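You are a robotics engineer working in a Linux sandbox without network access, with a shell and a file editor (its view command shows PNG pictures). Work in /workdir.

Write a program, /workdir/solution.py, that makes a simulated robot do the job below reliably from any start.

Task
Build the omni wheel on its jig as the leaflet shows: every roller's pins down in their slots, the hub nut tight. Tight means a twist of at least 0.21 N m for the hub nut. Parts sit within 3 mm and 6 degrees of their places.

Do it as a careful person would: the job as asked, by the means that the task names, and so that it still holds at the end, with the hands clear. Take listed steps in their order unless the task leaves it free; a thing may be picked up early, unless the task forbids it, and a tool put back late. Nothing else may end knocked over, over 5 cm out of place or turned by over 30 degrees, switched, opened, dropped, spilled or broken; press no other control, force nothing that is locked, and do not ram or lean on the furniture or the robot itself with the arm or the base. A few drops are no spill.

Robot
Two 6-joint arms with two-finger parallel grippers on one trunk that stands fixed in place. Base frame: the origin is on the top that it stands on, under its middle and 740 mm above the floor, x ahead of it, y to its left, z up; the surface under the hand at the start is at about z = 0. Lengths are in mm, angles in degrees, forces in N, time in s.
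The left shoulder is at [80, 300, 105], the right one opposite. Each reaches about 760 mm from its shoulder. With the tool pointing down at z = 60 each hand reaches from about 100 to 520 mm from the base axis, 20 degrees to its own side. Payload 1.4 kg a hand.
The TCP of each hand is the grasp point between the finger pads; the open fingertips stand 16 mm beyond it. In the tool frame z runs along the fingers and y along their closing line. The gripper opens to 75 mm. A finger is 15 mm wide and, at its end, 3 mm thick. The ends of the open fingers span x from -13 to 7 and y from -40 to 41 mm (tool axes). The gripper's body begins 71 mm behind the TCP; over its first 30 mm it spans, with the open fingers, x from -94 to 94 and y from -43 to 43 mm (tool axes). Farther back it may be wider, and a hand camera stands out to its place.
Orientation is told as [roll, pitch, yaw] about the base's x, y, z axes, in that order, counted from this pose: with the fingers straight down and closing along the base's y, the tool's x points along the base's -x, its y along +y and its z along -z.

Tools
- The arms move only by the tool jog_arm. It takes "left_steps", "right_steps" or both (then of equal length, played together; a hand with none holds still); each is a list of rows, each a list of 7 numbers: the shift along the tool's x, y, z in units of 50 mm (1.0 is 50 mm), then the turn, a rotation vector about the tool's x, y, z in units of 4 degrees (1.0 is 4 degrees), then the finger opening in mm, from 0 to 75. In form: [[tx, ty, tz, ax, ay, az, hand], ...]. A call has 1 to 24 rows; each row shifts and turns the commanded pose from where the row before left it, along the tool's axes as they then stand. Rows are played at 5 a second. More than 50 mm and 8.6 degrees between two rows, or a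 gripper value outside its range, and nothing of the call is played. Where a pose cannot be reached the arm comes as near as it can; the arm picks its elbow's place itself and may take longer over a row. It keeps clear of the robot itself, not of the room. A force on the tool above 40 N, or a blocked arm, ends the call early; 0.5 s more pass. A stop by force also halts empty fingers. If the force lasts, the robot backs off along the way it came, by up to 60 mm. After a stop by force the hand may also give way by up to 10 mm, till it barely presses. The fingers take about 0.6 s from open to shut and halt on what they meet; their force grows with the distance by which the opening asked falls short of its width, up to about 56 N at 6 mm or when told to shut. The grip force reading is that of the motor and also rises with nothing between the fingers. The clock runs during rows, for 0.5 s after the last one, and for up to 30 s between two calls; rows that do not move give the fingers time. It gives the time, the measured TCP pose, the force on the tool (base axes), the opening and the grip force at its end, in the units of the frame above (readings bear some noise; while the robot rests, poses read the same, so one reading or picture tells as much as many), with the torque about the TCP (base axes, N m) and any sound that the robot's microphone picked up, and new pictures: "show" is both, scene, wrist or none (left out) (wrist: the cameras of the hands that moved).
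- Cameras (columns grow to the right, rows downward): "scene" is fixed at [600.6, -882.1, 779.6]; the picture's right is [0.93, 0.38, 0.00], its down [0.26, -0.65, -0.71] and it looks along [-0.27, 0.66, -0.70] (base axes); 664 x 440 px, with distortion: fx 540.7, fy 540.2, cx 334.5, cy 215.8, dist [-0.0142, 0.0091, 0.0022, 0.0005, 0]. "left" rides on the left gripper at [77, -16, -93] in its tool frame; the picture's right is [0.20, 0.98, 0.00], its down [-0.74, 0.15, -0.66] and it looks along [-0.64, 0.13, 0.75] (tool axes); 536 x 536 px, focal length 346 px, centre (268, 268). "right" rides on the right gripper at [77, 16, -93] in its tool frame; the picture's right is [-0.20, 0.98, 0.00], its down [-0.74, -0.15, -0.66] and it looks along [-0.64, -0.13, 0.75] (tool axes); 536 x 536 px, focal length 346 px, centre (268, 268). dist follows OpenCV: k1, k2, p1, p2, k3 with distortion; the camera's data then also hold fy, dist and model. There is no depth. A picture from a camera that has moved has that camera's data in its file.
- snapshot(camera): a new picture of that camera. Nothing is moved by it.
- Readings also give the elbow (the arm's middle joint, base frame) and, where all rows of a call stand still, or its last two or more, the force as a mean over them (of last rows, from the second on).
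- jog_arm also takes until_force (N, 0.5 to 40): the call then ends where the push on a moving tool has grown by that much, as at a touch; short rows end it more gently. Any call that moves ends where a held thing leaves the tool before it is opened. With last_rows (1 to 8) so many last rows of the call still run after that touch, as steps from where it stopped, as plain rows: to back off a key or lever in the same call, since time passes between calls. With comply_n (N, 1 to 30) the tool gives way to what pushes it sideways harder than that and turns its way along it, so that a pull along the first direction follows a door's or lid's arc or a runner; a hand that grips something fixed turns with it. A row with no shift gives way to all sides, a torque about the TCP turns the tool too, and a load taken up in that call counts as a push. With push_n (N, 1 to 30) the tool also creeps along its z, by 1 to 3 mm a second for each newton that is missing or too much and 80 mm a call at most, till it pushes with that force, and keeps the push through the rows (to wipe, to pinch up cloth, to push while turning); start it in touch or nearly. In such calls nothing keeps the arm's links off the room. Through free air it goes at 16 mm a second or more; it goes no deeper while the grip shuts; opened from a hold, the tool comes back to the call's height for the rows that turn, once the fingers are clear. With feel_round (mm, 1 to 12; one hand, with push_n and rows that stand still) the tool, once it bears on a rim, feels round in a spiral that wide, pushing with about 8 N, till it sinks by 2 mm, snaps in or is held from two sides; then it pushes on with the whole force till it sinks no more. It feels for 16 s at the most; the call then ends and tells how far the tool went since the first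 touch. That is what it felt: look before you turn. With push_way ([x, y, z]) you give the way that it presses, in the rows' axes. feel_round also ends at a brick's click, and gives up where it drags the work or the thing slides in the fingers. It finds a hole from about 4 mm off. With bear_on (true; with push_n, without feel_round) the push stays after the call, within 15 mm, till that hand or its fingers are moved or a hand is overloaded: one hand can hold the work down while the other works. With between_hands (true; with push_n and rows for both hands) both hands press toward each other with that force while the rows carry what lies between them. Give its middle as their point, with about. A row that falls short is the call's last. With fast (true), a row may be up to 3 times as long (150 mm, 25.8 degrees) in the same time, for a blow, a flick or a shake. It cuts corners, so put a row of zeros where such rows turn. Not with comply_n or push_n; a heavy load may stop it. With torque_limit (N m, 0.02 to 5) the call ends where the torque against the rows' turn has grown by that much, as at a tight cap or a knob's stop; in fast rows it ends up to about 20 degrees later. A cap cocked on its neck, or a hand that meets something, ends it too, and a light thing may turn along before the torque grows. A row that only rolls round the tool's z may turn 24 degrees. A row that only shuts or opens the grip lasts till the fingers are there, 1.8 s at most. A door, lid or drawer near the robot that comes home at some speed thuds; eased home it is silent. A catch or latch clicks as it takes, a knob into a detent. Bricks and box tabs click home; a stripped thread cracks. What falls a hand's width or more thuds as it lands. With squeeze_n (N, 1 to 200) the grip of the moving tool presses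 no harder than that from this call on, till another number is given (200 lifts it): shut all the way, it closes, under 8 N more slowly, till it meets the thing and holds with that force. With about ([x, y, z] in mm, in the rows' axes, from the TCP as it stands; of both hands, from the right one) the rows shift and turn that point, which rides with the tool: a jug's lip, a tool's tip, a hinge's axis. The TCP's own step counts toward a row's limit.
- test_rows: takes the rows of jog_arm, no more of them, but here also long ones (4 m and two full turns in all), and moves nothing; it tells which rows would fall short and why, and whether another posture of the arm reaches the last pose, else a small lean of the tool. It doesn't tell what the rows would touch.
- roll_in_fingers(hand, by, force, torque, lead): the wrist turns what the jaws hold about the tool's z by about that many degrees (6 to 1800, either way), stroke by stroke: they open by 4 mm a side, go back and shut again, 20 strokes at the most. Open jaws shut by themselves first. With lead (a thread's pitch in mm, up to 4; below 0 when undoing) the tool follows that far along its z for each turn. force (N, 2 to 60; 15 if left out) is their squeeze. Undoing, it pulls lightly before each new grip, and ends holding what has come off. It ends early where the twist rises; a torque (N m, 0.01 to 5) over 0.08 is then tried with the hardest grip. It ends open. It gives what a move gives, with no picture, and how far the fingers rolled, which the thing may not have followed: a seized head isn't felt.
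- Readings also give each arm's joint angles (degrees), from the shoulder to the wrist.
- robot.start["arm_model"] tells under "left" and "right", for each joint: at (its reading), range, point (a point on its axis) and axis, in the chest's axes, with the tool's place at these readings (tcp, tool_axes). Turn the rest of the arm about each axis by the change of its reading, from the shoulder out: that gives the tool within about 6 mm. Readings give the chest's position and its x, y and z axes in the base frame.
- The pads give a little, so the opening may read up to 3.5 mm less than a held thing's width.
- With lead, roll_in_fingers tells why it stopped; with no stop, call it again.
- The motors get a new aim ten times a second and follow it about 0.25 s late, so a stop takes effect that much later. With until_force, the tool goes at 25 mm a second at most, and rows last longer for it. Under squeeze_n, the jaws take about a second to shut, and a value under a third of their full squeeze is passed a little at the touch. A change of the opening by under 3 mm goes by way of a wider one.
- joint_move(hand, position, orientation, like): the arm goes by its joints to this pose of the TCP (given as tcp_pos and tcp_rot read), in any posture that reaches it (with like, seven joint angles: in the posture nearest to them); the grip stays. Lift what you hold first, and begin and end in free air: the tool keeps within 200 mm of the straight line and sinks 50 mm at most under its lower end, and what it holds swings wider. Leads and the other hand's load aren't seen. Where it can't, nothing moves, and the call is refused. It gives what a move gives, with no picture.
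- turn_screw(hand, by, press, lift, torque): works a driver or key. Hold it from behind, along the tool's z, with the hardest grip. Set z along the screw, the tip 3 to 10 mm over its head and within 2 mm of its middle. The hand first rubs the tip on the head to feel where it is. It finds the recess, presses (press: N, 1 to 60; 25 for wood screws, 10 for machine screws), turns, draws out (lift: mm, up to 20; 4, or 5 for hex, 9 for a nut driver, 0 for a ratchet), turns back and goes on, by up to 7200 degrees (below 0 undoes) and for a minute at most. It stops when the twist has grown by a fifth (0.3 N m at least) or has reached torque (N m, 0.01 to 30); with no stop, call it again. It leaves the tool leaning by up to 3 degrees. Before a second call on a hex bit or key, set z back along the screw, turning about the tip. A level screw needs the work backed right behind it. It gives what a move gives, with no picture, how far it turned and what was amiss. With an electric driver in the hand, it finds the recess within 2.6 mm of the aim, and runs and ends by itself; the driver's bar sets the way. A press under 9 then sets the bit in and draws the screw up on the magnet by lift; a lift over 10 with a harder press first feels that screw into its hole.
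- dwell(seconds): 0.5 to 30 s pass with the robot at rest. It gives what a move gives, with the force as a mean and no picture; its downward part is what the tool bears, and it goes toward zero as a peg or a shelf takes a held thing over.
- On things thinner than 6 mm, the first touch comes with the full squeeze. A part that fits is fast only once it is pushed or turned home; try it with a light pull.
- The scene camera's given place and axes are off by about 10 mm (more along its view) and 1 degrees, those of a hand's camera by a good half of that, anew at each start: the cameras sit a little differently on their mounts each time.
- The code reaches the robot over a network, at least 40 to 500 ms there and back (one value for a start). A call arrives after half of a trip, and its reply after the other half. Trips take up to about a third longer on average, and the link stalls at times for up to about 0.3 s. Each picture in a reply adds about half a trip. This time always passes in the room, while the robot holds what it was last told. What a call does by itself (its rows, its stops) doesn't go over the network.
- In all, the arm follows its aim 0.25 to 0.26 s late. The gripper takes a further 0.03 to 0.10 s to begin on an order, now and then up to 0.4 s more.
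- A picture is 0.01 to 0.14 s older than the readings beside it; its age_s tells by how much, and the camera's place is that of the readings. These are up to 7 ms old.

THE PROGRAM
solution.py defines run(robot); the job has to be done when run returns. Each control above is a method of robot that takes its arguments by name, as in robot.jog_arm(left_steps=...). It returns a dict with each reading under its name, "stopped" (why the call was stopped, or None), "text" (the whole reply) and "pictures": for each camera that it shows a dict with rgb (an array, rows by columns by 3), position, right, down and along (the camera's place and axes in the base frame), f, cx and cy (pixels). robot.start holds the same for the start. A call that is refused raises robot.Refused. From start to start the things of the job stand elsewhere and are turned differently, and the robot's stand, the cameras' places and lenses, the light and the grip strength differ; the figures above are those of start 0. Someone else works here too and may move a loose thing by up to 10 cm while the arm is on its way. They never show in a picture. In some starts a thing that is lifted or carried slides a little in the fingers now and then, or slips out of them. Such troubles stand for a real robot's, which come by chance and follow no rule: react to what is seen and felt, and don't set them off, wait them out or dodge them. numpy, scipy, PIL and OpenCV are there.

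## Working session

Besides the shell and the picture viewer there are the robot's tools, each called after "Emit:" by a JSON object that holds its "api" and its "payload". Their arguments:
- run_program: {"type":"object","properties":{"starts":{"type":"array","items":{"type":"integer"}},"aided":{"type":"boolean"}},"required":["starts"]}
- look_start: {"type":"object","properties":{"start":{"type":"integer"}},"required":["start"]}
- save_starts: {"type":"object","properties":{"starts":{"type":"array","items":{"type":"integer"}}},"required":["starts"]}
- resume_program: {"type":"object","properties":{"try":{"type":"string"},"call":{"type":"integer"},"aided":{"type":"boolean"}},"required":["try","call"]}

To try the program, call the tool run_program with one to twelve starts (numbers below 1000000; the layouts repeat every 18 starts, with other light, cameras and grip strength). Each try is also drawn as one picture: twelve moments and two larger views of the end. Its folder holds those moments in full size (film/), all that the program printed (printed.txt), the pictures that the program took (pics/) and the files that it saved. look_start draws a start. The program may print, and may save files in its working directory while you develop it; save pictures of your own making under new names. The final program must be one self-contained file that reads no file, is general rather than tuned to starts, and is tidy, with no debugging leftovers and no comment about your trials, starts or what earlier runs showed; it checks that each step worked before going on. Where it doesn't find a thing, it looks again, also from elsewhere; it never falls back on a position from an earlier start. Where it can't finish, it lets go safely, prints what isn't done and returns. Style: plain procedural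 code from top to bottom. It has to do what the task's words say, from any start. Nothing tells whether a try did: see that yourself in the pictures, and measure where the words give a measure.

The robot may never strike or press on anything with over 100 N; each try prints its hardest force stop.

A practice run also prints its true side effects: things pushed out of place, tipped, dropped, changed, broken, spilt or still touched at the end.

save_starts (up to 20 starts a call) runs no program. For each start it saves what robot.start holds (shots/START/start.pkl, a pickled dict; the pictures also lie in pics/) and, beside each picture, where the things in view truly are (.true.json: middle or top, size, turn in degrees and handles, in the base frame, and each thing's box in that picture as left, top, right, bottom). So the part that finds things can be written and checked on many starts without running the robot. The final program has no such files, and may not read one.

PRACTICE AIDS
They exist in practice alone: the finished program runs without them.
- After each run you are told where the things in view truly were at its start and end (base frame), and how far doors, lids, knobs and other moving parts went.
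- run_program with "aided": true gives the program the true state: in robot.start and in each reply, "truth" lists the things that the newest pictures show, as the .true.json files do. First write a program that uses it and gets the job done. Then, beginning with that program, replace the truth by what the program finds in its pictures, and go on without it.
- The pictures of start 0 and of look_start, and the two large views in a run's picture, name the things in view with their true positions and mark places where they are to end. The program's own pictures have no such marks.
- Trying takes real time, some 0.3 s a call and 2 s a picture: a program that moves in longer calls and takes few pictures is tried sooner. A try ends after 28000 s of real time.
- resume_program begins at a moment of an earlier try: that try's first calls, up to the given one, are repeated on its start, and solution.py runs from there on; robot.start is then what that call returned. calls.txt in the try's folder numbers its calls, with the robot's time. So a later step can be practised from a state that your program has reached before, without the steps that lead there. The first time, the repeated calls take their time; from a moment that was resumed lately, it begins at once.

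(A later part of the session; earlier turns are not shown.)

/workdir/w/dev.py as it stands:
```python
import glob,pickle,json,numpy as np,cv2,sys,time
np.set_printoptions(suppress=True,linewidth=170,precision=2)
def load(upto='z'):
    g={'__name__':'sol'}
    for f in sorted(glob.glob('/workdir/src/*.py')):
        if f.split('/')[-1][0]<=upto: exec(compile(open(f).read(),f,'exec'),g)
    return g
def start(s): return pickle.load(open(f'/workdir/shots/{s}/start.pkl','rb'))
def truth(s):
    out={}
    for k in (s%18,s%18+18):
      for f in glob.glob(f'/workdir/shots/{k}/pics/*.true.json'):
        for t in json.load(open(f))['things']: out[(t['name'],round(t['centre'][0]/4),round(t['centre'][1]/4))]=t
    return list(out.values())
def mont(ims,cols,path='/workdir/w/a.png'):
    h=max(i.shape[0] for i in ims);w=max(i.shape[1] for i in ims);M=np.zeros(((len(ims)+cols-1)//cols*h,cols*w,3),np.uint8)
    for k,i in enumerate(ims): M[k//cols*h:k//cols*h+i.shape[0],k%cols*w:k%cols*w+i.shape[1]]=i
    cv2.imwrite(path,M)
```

```bash
cd /workdir/w; wc -l ../src/*; sed -i "s/^    return g$/    g.pop('__name__');g['RESUME']=None;return g/" dev.py; python3 t19.py "range(18)"
```

```text
  188 ../src/a_base.py
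  181 ../src/b_space.py
  365 ../src/c_see.py
  141 ../src/d_move.py
  216 ../src/e_look.py
   91 ../src/f_plan.py
  173 ../src/g_job.py
   27 ../src/z_dbg.py
 1382 total
0 park [  0.0 -18.0   0.0] [-70.0 -18.0   0.0] 0.0s
    r0/2 r0/2 r0/2 r0/2 r1/2 | middle r3/15 | r0/2 r0/2 r2/1 r3/3 r16/2 | cover r5/27 | nut  r5/5 3.6s
1 park [  0.0 -18.0   0.0] [-140.0  -18.0    0.0] 0.0s
    r0/2 r0/2 r0/2 r0/2 r0/2 | middle r6/34 | r0/2 r0/2 r0/2 r0/2 r0/2 | cover r0/2 | nut  r0/0 5.6s
2 park [100.0 -18.0   0.0] [ 10.0 -18.0   0.0] 0.0s
    l0/2 l0/2 l0/2 l0/2 l0/2 | middle l6/30 | l0/2 l0/2 l0/2 l0/2 l1/2 | cover l0/3 | nut  r8/8 4.4s
3 park [ 90.0 -18.0   0.0] [  0.0 -18.0   0.0] 0.0s
    l0/2 l0/2 l0/2 l0/2 l0/2 | middle l9/48 | l0/2 l0/2 l1/2 l1/2 l1/3 | cover l2/12 | nut  l1/0 5.4s
4 park [ 50.0 -18.0   0.0] [-20.0 -18.0   0.0] 0.0s
    l0/2 l0/2 l0/2 l0/2 l0/2 | middle l2/17 | l0/2 l0/2 l1/2 l1/2 l1/3 | cover l2/12 | nut  l5/4 4.8s
5 park [ 20.0 -18.0   0.0] [130.0 -18.0  80.0] 2.6s
    r0/2 r0/2 l1/2 r2/2 r2/3 | middle NONE | l1/2 l3/4 l5/5 l9/1 NONE | cover r3/19 | nut  r4/3 5.9s
6 park [  0.0 -18.0   0.0] [-60.0 -18.0   0.0] 0.0s
    r0/2 r0/2 r0/2 r0/2 r0/2 | middle r2/16 | r0/2 r0/2 r0/2 r0/2 r0/2 | cover r1/1 | nut  r0/0 3.8s
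7 park [ 60.0 -18.0   0.0] [-20.0 -18.0   0.0] 0.0s
    l0/2 l0/2 l0/2 l0/2 l0/2 | middle l3/18 | l0/2 l0/2 l1/2 l1/2 l30/2 | cover l2/13 | nut  l1/0 4.6s
8 park [-10.0 -18.0   0.0] [-80.0 -18.0   0.0] 0.0s
    r0/2 r0/2 r0/2 r0/2 r0/2 | middle r2/16 | r1/2 r1/2 r1/2 r2/2 r4/1 | cover r0/0 | nut  r0/0 4.0s
9 park [-10.0 -18.0   0.0] [-90.0 -18.0   0.0] 0.0s
    r0/2 r0/2 r0/2 r0/2 r0/2 | middle r2/9 | r0/2 r0/2 r1/1 r2/1 r6/2 | cover r0/5 | nut  r3/3 5.4s
10 park [-130.0  -18.0    0.0] [ 10.0 -18.0   0.0] 0.1s
    l0/2 l0/2 l0/2 l0/2 l0/2 | middle l3/23 | l0/2 l0/2 l1/2 l1/2 l7/2 | cover l2/4 | nut  r7/6 5.7s
11 park [  0.0 -18.0   0.0] [140.0 -18.0   0.0] 0.1s
    r0/2 r0/2 r0/2 r0/2 r0/2 | middle r2/15 | r0/2 r0/2 r0/2 r2/2 r19/0 | cover r2/14 | nut  r2/0 5.2s
12 park [ 10.0 -18.0   0.0] [-80.0 -18.0   0.0] 0.0s
    r0/2 r0/2 r0/2 r0/2 r1/2 | middle r3/16 | r0/2 r0/2 r1/3 r1/1 r2/3 | cover r7/41 | nut  r5/3 4.7s
13 park [  0.0 -18.0   0.0] [-50.0 -18.0 -80.0] 0.0s
    r0/2 r0/2 r0/2 r0/2 r1/2 | middle r3/15 | r1/2 r2/3 r3/4 r13/8 r41/9 | cover r6/40 | nut  r2/2 3.9s
14 park [-10.0 -18.0   0.0] [-80.0 -18.0 -80.0] 0.0s
    r0/2 r0/2 r0/2 r0/2 r0/2 | middle r1/8 | r0/2 r0/2 r0/2 r0/2 r0/2 | cover r3/22 | nut  r0/0 4.8s
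15 park [-130.0  -18.0   80.0] [-10.0 -18.0   0.0] 2.7s
    r0/2 l0/2 l1/3 r3/4 r6/6 | middle l4/18 | r2/2 r4/3 r11/5 r26/1 NONE | cover l3/18 | nut  NONE 6.2s
16 park [  0.0 -18.0   0.0] [-50.0 -18.0 -80.0] 0.0s
    r0/2 r0/2 r0/2 r0/2 r1/2 | middle r3/15 | r0/2 r0/2 r1/3 r1/1 r2/3 | cover r3/23 | nut  NONE 4.0s
17 park [ 70.0 -18.0   0.0] [  0.0 -18.0   0.0] 0.0s
    l0/2 l0/2 l0/2 l0/2 l0/2 | middle l2/13 | l0/2 l0/2 l0/2 l0/2 l0/2 | cover l0/3 | nut  l6/6 4.3s
```

Emit:
{"api": "run_program", "payload": {"starts": [0]}}

```text
start 0: the program crashed; ended at 72 s after 43 calls; force stops 0; side effects: omni roller01 is still touched; picture: runs/007_start0/film.png
truly, at the start (base frame, mm): middle spoke plate middle [311.0, -1.0, 16.0], turned 127.0 degrees; cover plate middle [575.0, -194.0, 10.0], turned -48.0 degrees; roller middle [183.0, -127.0, 16.0], turned -47.0 degrees; roller middle [215.0, -161.0, 16.0], turned -47.0 degrees; roller middle [246.0, -195.0, 16.0], turned -47.0 degrees; roller middle [277.0, -229.0, 16.0], turned -47.0 degrees; roller middle [308.0, -262.0, 16.0], turned -47.0 degrees; roller middle [463.0, -328.0, 16.0], turned -32.0 degrees; roller middle [502.0, -352.0, 16.0], turned -32.0 degrees; roller middle [541.0, -376.0, 16.0], turned -32.0 degrees; roller middle [580.0, -400.0, 16.0], turned -32.0 degrees; roller middle [619.0, -425.0, 16.0], turned -32.0 degrees; hub nut middle [614.0, -293.0, 8.0], turned 165.0 degrees; wheel hub middle [416.0, -147.0, 72.0], turned -45.0 degrees; roller holder middle [541.0, -376.0, 9.0], turned -32.0 degrees; roller holder middle [246.0, -195.0, 9.0], turned -47.0 degrees
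truly, at the end (base frame, mm): middle spoke plate middle [311.0, -1.0, 16.0], turned 127.0 degrees; cover plate middle [575.0, -194.0, 10.0], turned -48.0 degrees; roller middle [183.0, -127.0, 16.0], turned -47.0 degrees; roller middle [394.0, -192.0, 51.0], turned -117.0 degrees; roller middle [246.0, -195.0, 16.0], turned -47.0 degrees; roller middle [277.0, -229.0, 16.0], turned -47.0 degrees; roller middle [308.0, -262.0, 16.0], turned -47.0 degrees; roller middle [463.0, -328.0, 16.0], turned -32.0 degrees; roller middle [502.0, -352.0, 16.0], turned -32.0 degrees; roller middle [541.0, -376.0, 16.0], turned -32.0 degrees; roller middle [580.0, -400.0, 16.0], turned -32.0 degrees; roller middle [619.0, -425.0, 16.0], turned -32.0 degrees; hub nut middle [614.0, -293.0, 8.0], turned 165.0 degrees; wheel hub middle [416.0, -148.0, 72.0], turned -46.0 degrees; roller holder middle [246.0, -195.0, 9.0], turned -47.0 degrees; roller holder middle [541.0, -376.0, 9.0], turned -32.0 degrees
Traceback (most recent call last):
  File "solution.py", line 1352, in run
    fill_layer(robot, 0)
    ~~~~~~~~~~^^^^^^^^^^
  File "solution.py", line 1325, in fill_layer
    put_roller(robot, hand, layer, empty[index])
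    ~~~~~~~~~~^^^^^^^^^^^^^^^^^^^^^^^^^^^^^^^^^^
  File "solution.py", line 1296, in put_roller
    target, point, miss = measure(f'down{depth}')
                          ~~~~~~~^^^^^^^^^^^^^^^^
  File "solution.py", line 1280, in measure
    raise RuntimeError('lost')
RuntimeError: lost
```

```bash
cd /workdir; cat runs/007_start0/log.txt; cat > w/show.py <<'E'
import sys,pickle,cv2,numpy as np,glob
from dev import mont
run=glob.glob('/workdir/runs/'+sys.argv[1]+'*')[0];M,L,S=pickle.load(open(run+'/dbg.pkl','rb'))
idx=eval(sys.argv[2]);cols=int(sys.argv[3]) if len(sys.argv)>3 else 3
x0,y0,w,h,s=eval(sys.argv[4]) if len(sys.argv)>4 else (0,0,536,440,1)
ims=[]
for n in idx:
    im=cv2.imread(f'{run}/v{n:03d}.png');im=np.uint8(255*(im/255.)**.65)
    if im.shape[0]!=536: im=cv2.resize(im,(int(w*s),int(w*s*440/664)),interpolation=cv2.INTER_AREA)
    else: im=cv2.resize(im[y0:y0+h,x0:x0+w],None,fx=s,fy=s,interpolation=cv2.INTER_CUBIC if s>=1 else cv2.INTER_AREA)
    if len(sys.argv)<6:
      for tag,px,P in S.get(n,[]):
        for u in px.astype('f'): cv2.circle(im,tuple(np.int32((u-[x0,y0]+.5)*s).tolist()),0 if s<1.6 else 1,(0,255,0),-1)
    cv2.putText(im,f'{n} '+'|'.join(t[0] for t in S.get(n,[]))[:60],(3,14),0,.45,(0,255,255),1);ims.append(im)
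mont(ims,cols)
E
cd w; python3 show.py 007 "range(7,17)" 4 "(60,0,420,360,1.15)"
```

```text
   5.1 c2 p0 travel left [  0.0 -18.0 110.0  78.0   0.0   0.0] 1
   7.0 c3 p0 travel right [-70.0 -18.0 110.0  78.0   0.0   0.0] 1
  10.6 c5 p1 travel right [ 13.0   6.0  78.0  80.0  -1.0 103.0] 1
  15.8 c7 p2 travel right [ 18.0   0.0  90.0  74.0  -2.0 103.0] 1
  18.3 c9 p3 travel right [12.0 25.0 74.0 81.0 -0.0 80.0] 1
  21.1 c11 p4 travel right [17.0 26.0 63.0 83.0 -1.0 31.0] 3
  25.0 c13 p5 travel right [ 27.0  31.0  66.0  75.0   1.0 -31.0] 1
  29.0 c15 p6 travel right [ 32.0  18.0  80.0  74.0   1.0 -80.0] 1
  32.3 c17 p7 calib right [-0.0  0.4 -0.7 -1.0 -1.7 -0.3  9.3 10.8  0.5] [[ 0.6  0.2 -0.6  0.7 -0.3 -0.1]
 [-0.3  1.2 -0.3 -0.1  0.0  0.2]
 [-0.7 -0.5  0.0 -0.1 -0.4 -0.3]
 [ 0.5 -0.9  0.7 -0.3 -0.1  0.1]]
  32.3 c17 p7 CHECKPOINT roller00 cpu 6
  32.3 c17 p7 travel right [ 42.0  -5.0 106.0  79.0   0.0 -61.0] 2
  36.7 c19 p8 travel right [ 22.0  -1.0 102.0  79.0   0.0 -79.0] 1
  39.3 c21 p9 travel right [  -1.0   25.0   74.0   65.0    2.0 -101.0] 1
  42.5 c23 p10 PLAN 0.00 right [ 221.1 -156.0   12.9] 2 3
  42.5 c23 p10 travel right [ 42.0  -1.0 119.0  63.0   0.0  -0.0] 1
  47.7 c25 p11 take roller [-0.5 -1.7 45.2 -0.1 -0.1 -0.7] at [ 220.6 -155.8   14.8] [ 0.0 -0.0  1.0]
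  50.3 c27 p12 take roller [-1.0 -0.4 17.9 -0.1  0.4  0.2] at [ 220.4 -155.9   15.5] [ 0.0 -0.0  1.0]
  52.8 c28 p12 take arrived [-0.0 -0.1 -1.4 -0.0  0.4 -0.1]
  52.8 c28 p12 take settled [-0.0 -0.1 -1.4 -0.0  0.4 -0.1]
  56.4 c31 p13 held 21.10 [-0.3 -0.2  2.2  0.0  0.8 -0.1]
  56.4 c31 p13 travel right [14.0 26.0 82.0 71.0  1.0 41.0] 2
  60.6 c33 p14 hover [-1.3  3.1 21.5  0.0 -0.4  0.5] held [-0.9 -0.3  8.1] wheel [ 422.8 -143.6   -0.8   -0.1   -0.0   27.1] [ 1.7  1.0 -0.3]
  62.7 c35 p15 near [-1.4  0.1 12.1  0.0 -0.8  0.4] held [-1.1 -0.3  8.3] wheel [ 422.3 -143.6   -0.8   -0.1    0.0   27.2] [ 0.4 -0.1 -0.5]
  64.9 c37 p16 near [ 0.1  0.5 12.1 -0.0 -0.2 -0.1] held [-0.9 -0.3  8.0] wheel [ 422.5 -142.8   -0.8   -0.1   -0.1   27.2] [ 1.4 -0.5 -1.1]
  67.0 c39 p17 near [-0.1  0.2 12.3  0.0  0.5 -0.1] held [-0.8 -0.3  7.8] wheel [ 422.6 -142.7   -0.8   -0.1   -0.1   27.2] [-0.4 -0.1 -0.2]
  69.1 c41 p18 down7 [ 1.3  1.0  6.3 -0.0  0.2  0.5] held [-1.1 -0.3  8.1] wheel [ 421.9 -142.3   -0.8   -0.1   -0.0   27.3] [-1.2  0.0 -0.3]
```

```bash
cd /workdir; ls; wc -l src/*.py; cat src/a_base.py src/b_space.py
```

```text
pics
runs
shots
solution.py
src
start0
w
  188 src/a_base.py
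  181 src/b_space.py
  365 src/c_see.py
  141 src/d_move.py
  216 src/e_look.py
   91 src/f_plan.py
  173 src/g_job.py
   27 src/z_dbg.py
 1382 total
"""Builds the omni wheel: five rollers, middle plate, five rollers, cover plate, hub nut.

Lengths are in mm and angles in degrees. A pose is a 4x4 matrix, a posture six joint angles.
"""
import cv2
import numpy as np
from scipy.optimize import least_squares
from scipy.spatial.transform import Rotation

ARM = {}      # for each hand: posture, motor aims, calibration, what it holds
WORLD = {}    # where the things were last seen


# ---------------------------------------------------------------- poses

def turn(axis, degrees):
    """Rotation about x, y or z (0, 1, 2)."""
    angle = np.radians(degrees)
    pose = np.zeros(np.shape(angle) + (4, 4)) + np.eye(4)
    i, j = (axis + 1) % 3, (axis + 2) % 3
    pose[..., i, i] = pose[..., j, j] = np.cos(angle)
    pose[..., j, i] = np.sin(angle)
    pose[..., i, j] = -np.sin(angle)
    return pose


def shift(x, y, z):
    pose = np.zeros(np.broadcast(x, y, z).shape + (4, 4)) + np.eye(4)
    pose[..., 0, 3], pose[..., 1, 3], pose[..., 2, 3] = x, y, z
    return pose


def inverse(pose):
    return np.linalg.inv(pose)


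def carry(pose, points):
    """The points of a frame, seen from outside of it."""
    return points @ np.swapaxes(pose[..., :3, :3], -1, -2) + pose[..., None, :3, 3]


def to_step(pose):
    """A pose as shift and rotation vector."""
    return np.r_[pose[:3, 3], Rotation.from_matrix(pose[:3, :3]).as_rotvec(degrees=True)]


def from_step(step):
    pose = shift(*step[:3])
    pose[:3, :3] = Rotation.from_rotvec(step[3:], degrees=True).as_matrix()
    return pose


def heading(pose):
    return np.degrees(np.arctan2(pose[1, 0], pose[0, 0]))


def level(pose, z):
    """The pose laid flat at this height."""
    return shift(pose[0, 3], pose[1, 3], z) @ turn(2, heading(pose))


def lean(pose):
    return np.degrees(np.arccos(np.clip(pose[..., 2, 2], -1, 1)))


def apart(a, b):
    """Level distance between two poses."""
    return np.linalg.norm((a - b)[..., :2, 3], axis=-1)


def grid(*values):
    """All combinations of the values, as flat arrays."""
    return [a.ravel().astype(float) for a in np.meshgrid(*values, indexing='ij')]


def unit(vectors):
    return vectors / np.maximum(np.linalg.norm(vectors, axis=-1, keepdims=True), 1e-9)


def ring(radius, count):
    angle = np.arange(count) * 2 * np.pi / count
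    return radius * np.c_[np.cos(angle), np.sin(angle)]


def at_height(points, z):
    return np.c_[points, np.full(len(points), float(z))]


# ---------------------------------------------------------------- the parts

ROLLER_CIRCLE = 48.8      # from the shaft to a roller's axis
RIM = 58.6                # outer radius of the spoke plates
HUB_FACE = 55.0           # top of the hub's spokes above the bench
MIDDLE_FACE = 22.9        # top of the middle plate's spokes above its underside
COVER_TOP = 19.6
SHAFT_STEP = 95.0         # where the plain shaft ends and the thread begins
SHAFT_TOP = 116.0
NUT_RADIUS, NUT_HEIGHT = 15.0, 15.0
BARREL, BARREL_END, BARREL_HALF = 11.0, 8.6, 16.8
PIN_DEPTH = 3.0           # a seated roller's axis below the face with the slots
IN_HOLDER = 16.0          # a roller's axis above the bench in its holder


def star(slots):
    """Outline of five spokes with their heads. The gaps for the rollers lie at 0, 72, ... degrees."""
    spoke = turn(2, 36)[:2, :2]
    half = [spoke @ [15.5, -3.85], spoke @ [47.9, -3.85], [41, 17.3]]
    if slots:
        half += [[45.9, 17.3], [45.9, 22.9], [51.7, 22.9], [51.7, 17.3]]
    half = np.array(half + [RIM * turn(2, a)[:2, 0] for a in (17.2, 26.6)])
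    mirror = spoke @ np.diag([1, -1]) @ spoke.T
    one = np.vstack([[16, 0], half, RIM * spoke[:, 0], half[::-1] @ mirror])
    return np.vstack([one @ turn(2, 72 * k)[:2, :2].T for k in range(5)])


# Each shape is a stack of prisms: outline, from z, to z, and the edges that show
# (b: bottom, t: top, u: upright corners, s: the sides of a round one, h: rim of a hole).
SHAPES = {
    'hub': [(star(False), 41.15, 49.5, 'b'), (star(True), 49.5, HUB_FACE, 'tu'),
            (ring(6, 24), HUB_FACE, SHAFT_STEP, 's'), (ring(4, 24), SHAFT_STEP, SHAFT_TOP, '')],
    'middle': [(star(False) @ turn(2, 36)[:2, :2].T, 0, 8.5, 'btu'), (star(False), 8.5, 17.4, 'b'),
               (star(True), 17.4, MIDDLE_FACE, 'tu'), (ring(13, 48), MIDDLE_FACE, 31.3, 'ts'),
               (ring(6.28, 24), 31.3, 31.3, 'h')],
    'cover': [(star(False), 0, 8.3, 'btu'), (ring(17.4, 48), 8.3, COVER_TOP, 'ts'),
              (ring(6.27, 24), COVER_TOP, COVER_TOP, 'h')],
    'nut': [(ring(NUT_RADIUS, 48), 4.0, NUT_HEIGHT, 'bts'), (ring(4.1, 24), NUT_HEIGHT, NUT_HEIGHT, 'h')],
}


# ---------------------------------------------------------------- the arms

HANDS = ('left', 'right')
BASE = {'left': (60, 300), 'right': (60, -300)}
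LIMITS = {'left': np.array([[-173, -88, 20, -88, -88, -118], [148, 118, 175, 88, 88, 118]]),
          'right': np.array([[-148, -88, 20, -88, -88, -118], [173, 118, 175, 88, 88, 118]])}
DOWN = turn(1, 180)       # fingers down, closing along y
FINGERTIP = 16.0


def links(hand, posture):
    """Frames of the upper arm, the forearm, the wrist and the tool."""
    q = np.moveaxis(np.asarray(posture, float), -1, 0)
    upper = shift(*BASE[hand], 105) @ turn(2, q[0]) @ shift(20, 0, 0) @ turn(1, q[1])
    fore = upper @ shift(0, 0, 264) @ turn(1, q[2])
    wrist = fore @ shift(-60, 0, 245) @ turn(1, q[3])
    return upper, fore, wrist, wrist @ shift(0, 0, 74) @ turn(0, q[4]) @ turn(2, q[5]) @ shift(44, 0, 166.3)


def tool_at(hand, posture):
    return links(hand, posture)[3]


def posture_for(hand, pose):
    """Joint angles, elbow up, that bring the tool to this pose; NaN where it is too far."""
    centre = (pose @ np.array([-44, 0, -166.3, 1]))[..., :3] - [*BASE[hand], 105]
    swing = np.arctan2(centre[..., 1], centre[..., 0])
    rest = turn(2, -np.degrees(swing)) @ pose
    pitch = np.arctan2(rest[..., 0, 2], rest[..., 2, 2]) % (2 * np.pi)
    out = np.hypot(centre[..., 0], centre[..., 1]) - 20 - 74 * np.sin(pitch)
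    up = centre[..., 2] - 74 * np.cos(pitch)
    fore = np.hypot(60, 245)
    with np.errstate(invalid='ignore'):
        bend = np.arccos((out ** 2 + up ** 2 - 264 ** 2 - fore ** 2) / (2 * 264 * fore))
    shoulder = np.arctan2(out, up) - np.arctan2(fore * np.sin(bend), 264 + fore * np.cos(bend))
    elbow = bend + np.arctan2(60, 245)
    return np.degrees(np.stack([swing, shoulder, elbow, pitch - shoulder - elbow,
                                -np.arcsin(np.clip(rest[..., 1, 2], -1, 1)),
                                np.arctan2(rest[..., 1, 0], rest[..., 1, 1])], -1))


def slack(hand, posture):
    """Degrees left to the nearest joint limit; below zero where the arm cannot get there."""
    motors = posture - ARM[hand]['offset']
    return np.nan_to_num(np.minimum(motors - LIMITS[hand][0], LIMITS[hand][1] - motors).min(-1), nan=-99)


def posture_now(hand):
    return ARM[hand]['motors'] + ARM[hand]['offset']


def tool_now(hand):
    return tool_at(hand, posture_now(hand))


def azimuth(hand, point):
    return np.degrees(np.arctan2(point[1] - BASE[hand][1], point[0] - BASE[hand][0]))


# ---------------------------------------------------------------- what is in the way

def solid(pose, half, is_round=False, pad=0.0):
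    """A box, or a cylinder along z, with these half sizes and a padding."""
    return pose, np.array(half, float), is_round, pad


def post(pose, radius, z0, z1):
    return solid(pose @ shift(0, 0, (z0 + z1) / 2), (radius, radius, (z1 - z0) / 2), True)


def roller_solid(pose):
    return solid(pose @ turn(1, 90), (BARREL - 0.5, BARREL - 0.5, BARREL_HALF + 2), True)


def star_solids(pose, z0, z1):
    out = []
    for angle in range(36, 360, 72):
        spoke = pose @ turn(2, angle) @ shift(0, 0, (z0 + z1) / 2)
        out.append(solid(spoke @ shift(25, 0, 0), (25, 4, (z1 - z0) / 2)))
        out.append(solid(spoke @ shift(51, 0, 0), (7, 15, (z1 - z0) / 2)))
    return out


def loose_solids(kind, pose):
    if kind == 'roller':
        return [roller_solid(pose)]
    if kind == 'nut':
        return [post(pose, NUT_RADIUS, 0, NUT_HEIGHT)]
    if kind == 'middle':
        return [post(pose, RIM, 0, MIDDLE_FACE), post(pose, 13, 0, 31.3)]
    return [post(pose, RIM, 0, 8.3), post(pose, 17.4, 0, COVER_TOP)]


def wheel_solids():
    wheel, stage = WORLD['wheel'], WORLD['stage']
    out = [post(wheel, 68, 0, 8), post(wheel, 27, 0, 41), post(wheel, 6, 0, SHAFT_STEP), post(wheel, 4, 0, SHAFT_TOP)]
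    face = wheel @ shift(0, 0, HUB_FACE)
    if stage == 'hub':
        out += star_solids(face, -14, 0) + [post(face, 16, -14, 0)]
    else:
        out += [post(face, RIM + 1, -14, 8.5), post(face, 13, 0, 31.3)]
        out += star_solids(face @ turn(2, 36), 8.5, MIDDLE_FACE)
    if stage == 'cover':
        out += loose_solids('cover', face @ shift(0, 0, MIDDLE_FACE))
    return out + [roller_solid(wheel @ seat(layer, k)) for layer, k in WORLD['seated']]


def seat(layer, k):
    """Place of a roller on the wheel: x along its axis, y towards the shaft."""
    z = HUB_FACE - PIN_DEPTH + layer * MIDDLE_FACE
    return turn(2, 72 * k + 36 * layer) @ shift(ROLLER_CIRCLE, 0, z) @ turn(2, 90)


def room_solids():
    """The camera mast, the arms' feet, the leaflet and the wall behind it."""
    out = [post(shift(8, 0, 0), 47, 0, 45), post(shift(10, 0, 0), 32, 0, 110),
           post(shift(13, 0, 98) @ turn(1, -18.9), 20, 0, 500), solid(shift(-115, 0, 630), (60, 75, 75))]
    for hand in HANDS:
        out += [post(shift(*BASE[hand], 0), 48, 0, 100), solid(shift(*BASE[hand], 8), (38, 102, 10))]
    leaflet = WORLD['leaflet']
    if leaflet is not None:
        out += [solid(leaflet @ shift(0, 0, 0) @ turn(0, -27) @ shift(0, 30, 150), (210, 30, 150), pad=12),
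                solid(leaflet @ shift(0, 150, 130), (210, 45, 135), pad=12),
                solid(leaflet @ shift(0, 400, 400), (1500, 200, 600))]
    return out


def obstacles(hand, but=None):
    """All that this hand has to keep clear of, but for one loose thing."""
    out = room_solids()
    other = HANDS[hand == 'left']
    centres, radii = arm_spheres(other, posture_now(other))
    out += [solid(shift(*c), (0, 0, 0), pad=r + 10) for c, r in zip(centres, radii) if r > 15]
    out.append(solid(tool_now(other) @ shift(-42, 0, -42), (54, 60, 60), pad=10))
    if WORLD['wheel'] is not None:
        out += wheel_solids()
    for cradle in WORLD['cradles']:
        out.append(solid(cradle @ shift(0, 0, 1.5), (26, 24, 1.5)))
        out += [solid(cradle @ shift(x, 0, 7), (2.5, 24, 7)) for x in (-20, 20)]
    for thing in WORLD['loose']:
        if thing is not but:
            out += loose_solids(thing['kind'], thing['pose'])
    return out


def arm_spheres(hand, posture):
    """Centres and radii of spheres that cover the arm and the gripper's body."""
    rim = [(x, y, -76, 6) for x in (-90, -65, -40, -15, 5) for y in (-40, 0, 40)]
    side = 16 if hand == 'right' else -16
    local = ([(0, 0, z, 42) for z in (100, 150, 200)],
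             [(0, 0, 0, 50)] + [(-55, 0, z, 42) for z in (30, 80, 135, 190, 245)],
             [(0, 0, 60, 45), (-70, 0, 65, 42)],
             rim + [(-44, 0, -125, 42), (-80, 0, -100, 22), (-44, 28, -98, 20), (-44, -28, -98, 20),
                    (0, 0, -98, 20), (40, side / 2, -98, 12), (82, side, -99, 21)])
    centres = [carry(frame, np.array(part, float)[:, :3]) for frame, part in zip(links(hand, posture), local)]
    return np.concatenate(centres, -2), np.array([s[3] for part in local for s in part], float)


def finger_points(opening):
    """Points on the two fingers, in the tool's frame."""
    z, across, outer, side = grid([16, 11, 5, -3, -12, -25, -40, -56], [0, 0.3, 0.65, 1], [0, 1], [-1, 1])
    thick = np.interp(z, [-57, -12, 16], [26, 7.5, 2.7]) * (1 - 0.6 * across)
    far = -5.5 - 0.89 * np.maximum(14 - z, 0)
    return np.c_[7 + across * (far - 7), side * (opening / 2 + outer * thick), z]


def load_points(hand):
    """Points on what the hand holds, in the tool's frame."""
    held = ARM[hand]['held']
    if held is None:
        return np.zeros((0, 3))
    if held['kind'] == 'roller':
        points = np.vstack([at_height(ring(10, 6), z) for z in (-20, 0, 20)])[:, ::-1]
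    elif held['kind'] == 'nut':
        points = at_height(ring(NUT_RADIUS, 8), 0)
    else:
        points = np.vstack([at_height(ring(r, n), 0) for r, n in ((RIM, 24), (40, 16), (20, 8))])
    return carry(held['pose'], points)


def distances(centres, radii, solids):
    """For each set of spheres its distance from the bench and from each solid, up to 60 mm."""
    out = np.full((len(centres), len(solids) + 1), 60.0)
    out[:, 0] = np.minimum((centres[..., 2] - radii).min(1), 60)
    low, high = (centres - radii[:, None]).min(1), (centres + radii[:, None]).max(1)
    for j, (pose, half, is_round, pad) in enumerate(solids):
        size = np.abs(pose[:3, :3]) @ half + pad + 30
        near = ((low < pose[:3, 3] + size) & (high > pose[:3, 3] - size)).all(1)
        if near.any():
            local = np.abs((centres[near] - pose[:3, 3]) @ pose[:3, :3])
            if is_round:
                local[..., 0], local[..., 1] = np.hypot(local[..., 0], local[..., 1]), 0
            beyond = local - half
            signed = np.linalg.norm(np.maximum(beyond, 0), axis=-1) + np.minimum(beyond.max(-1), 0)
            out[near, j + 1] = np.minimum((signed - radii).min(1) - pad, 60)
    return out


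def gaps(hand, postures, opening, solids, loaded=False):
    """Distances of the arm, and of the fingers with their load, from the bench and each solid."""
    points = np.vstack([finger_points(opening), load_points(hand)]) if loaded else finger_points(opening)
    fingers = distances(carry(tool_at(hand, postures), points), np.zeros(len(points)), solids)
    return distances(*arm_spheres(hand, postures), solids), fingers


def way_is_free(hand, corners, opening, solids, margin):
    """Whether a path keeps the margin; at its ends it may be as close as it has to be."""
    path = np.vstack([np.linspace(a, b, int(np.abs(b - a).max() / 2.5) + 2) for a, b in zip(corners, corners[1:])])
    gap = np.hstack(gaps(hand, path, opening, solids, loaded=True))
    run = np.r_[0, np.cumsum(np.linalg.norm(np.diff(tool_at(hand, path)[:, :3, 3], axis=0), axis=1))][:, None]
    needed = np.minimum(gap[0] + np.clip(0.2 * run - 3, -1.5, 99), gap[-1] + np.clip(0.2 * (run[-1] - run) - 3, -1.5, 99))
    return (gap >= np.minimum(needed, margin)).all()


def raised(hand, posture, height):
    """The posture with the shoulder drawn back until the tool is this high."""
    ladder = posture - np.outer(np.arange(0, 50, 1.5), [0, 1, 0, 0, 0, 0])
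    return ladder[np.argmax(np.minimum(tool_at(hand, ladder)[:, 2, 3], height))]


def find_way(hand, goal, opening):
    """Corners of a free path from the present posture to the goal, or None."""
    start, solids = posture_now(hand), obstacles(hand)
    ways = [[start, goal]]
    for height in (110, 160, 200, 250):
        a, b = raised(hand, start, height), raised(hand, goal, height)
        ways += [[start, a, b, goal], [start, a, goal], [start, b, goal]]
    a, b = raised(hand, start, 190), raised(hand, goal, 190)
    for shoulder, elbow, wrist in ((-20, 115, 70), (-35, 125, 75), (-20, 90, 60), (-10, 60, 60), (-45, 100, 70)):
        for roll in (goal[5], start[5], 0, 90, -90):
            folded = [np.array([q[0], shoulder, elbow, wrist, 0, roll]) for q in (start, goal)]
            ways += [[start, a, *folded, b, goal], [start, *folded, b, goal], [start, a, *folded, goal]]
    ways.sort(key=lambda way: (np.abs(np.diff(way, axis=0)) * [1, 1.3, 1, 1, 1, 0.6]).max(1).sum())
    for margin in (24, 14):
        for way in ways:
            if way_is_free(hand, way, opening, solids, margin):
                return way[1:]
    return None
```

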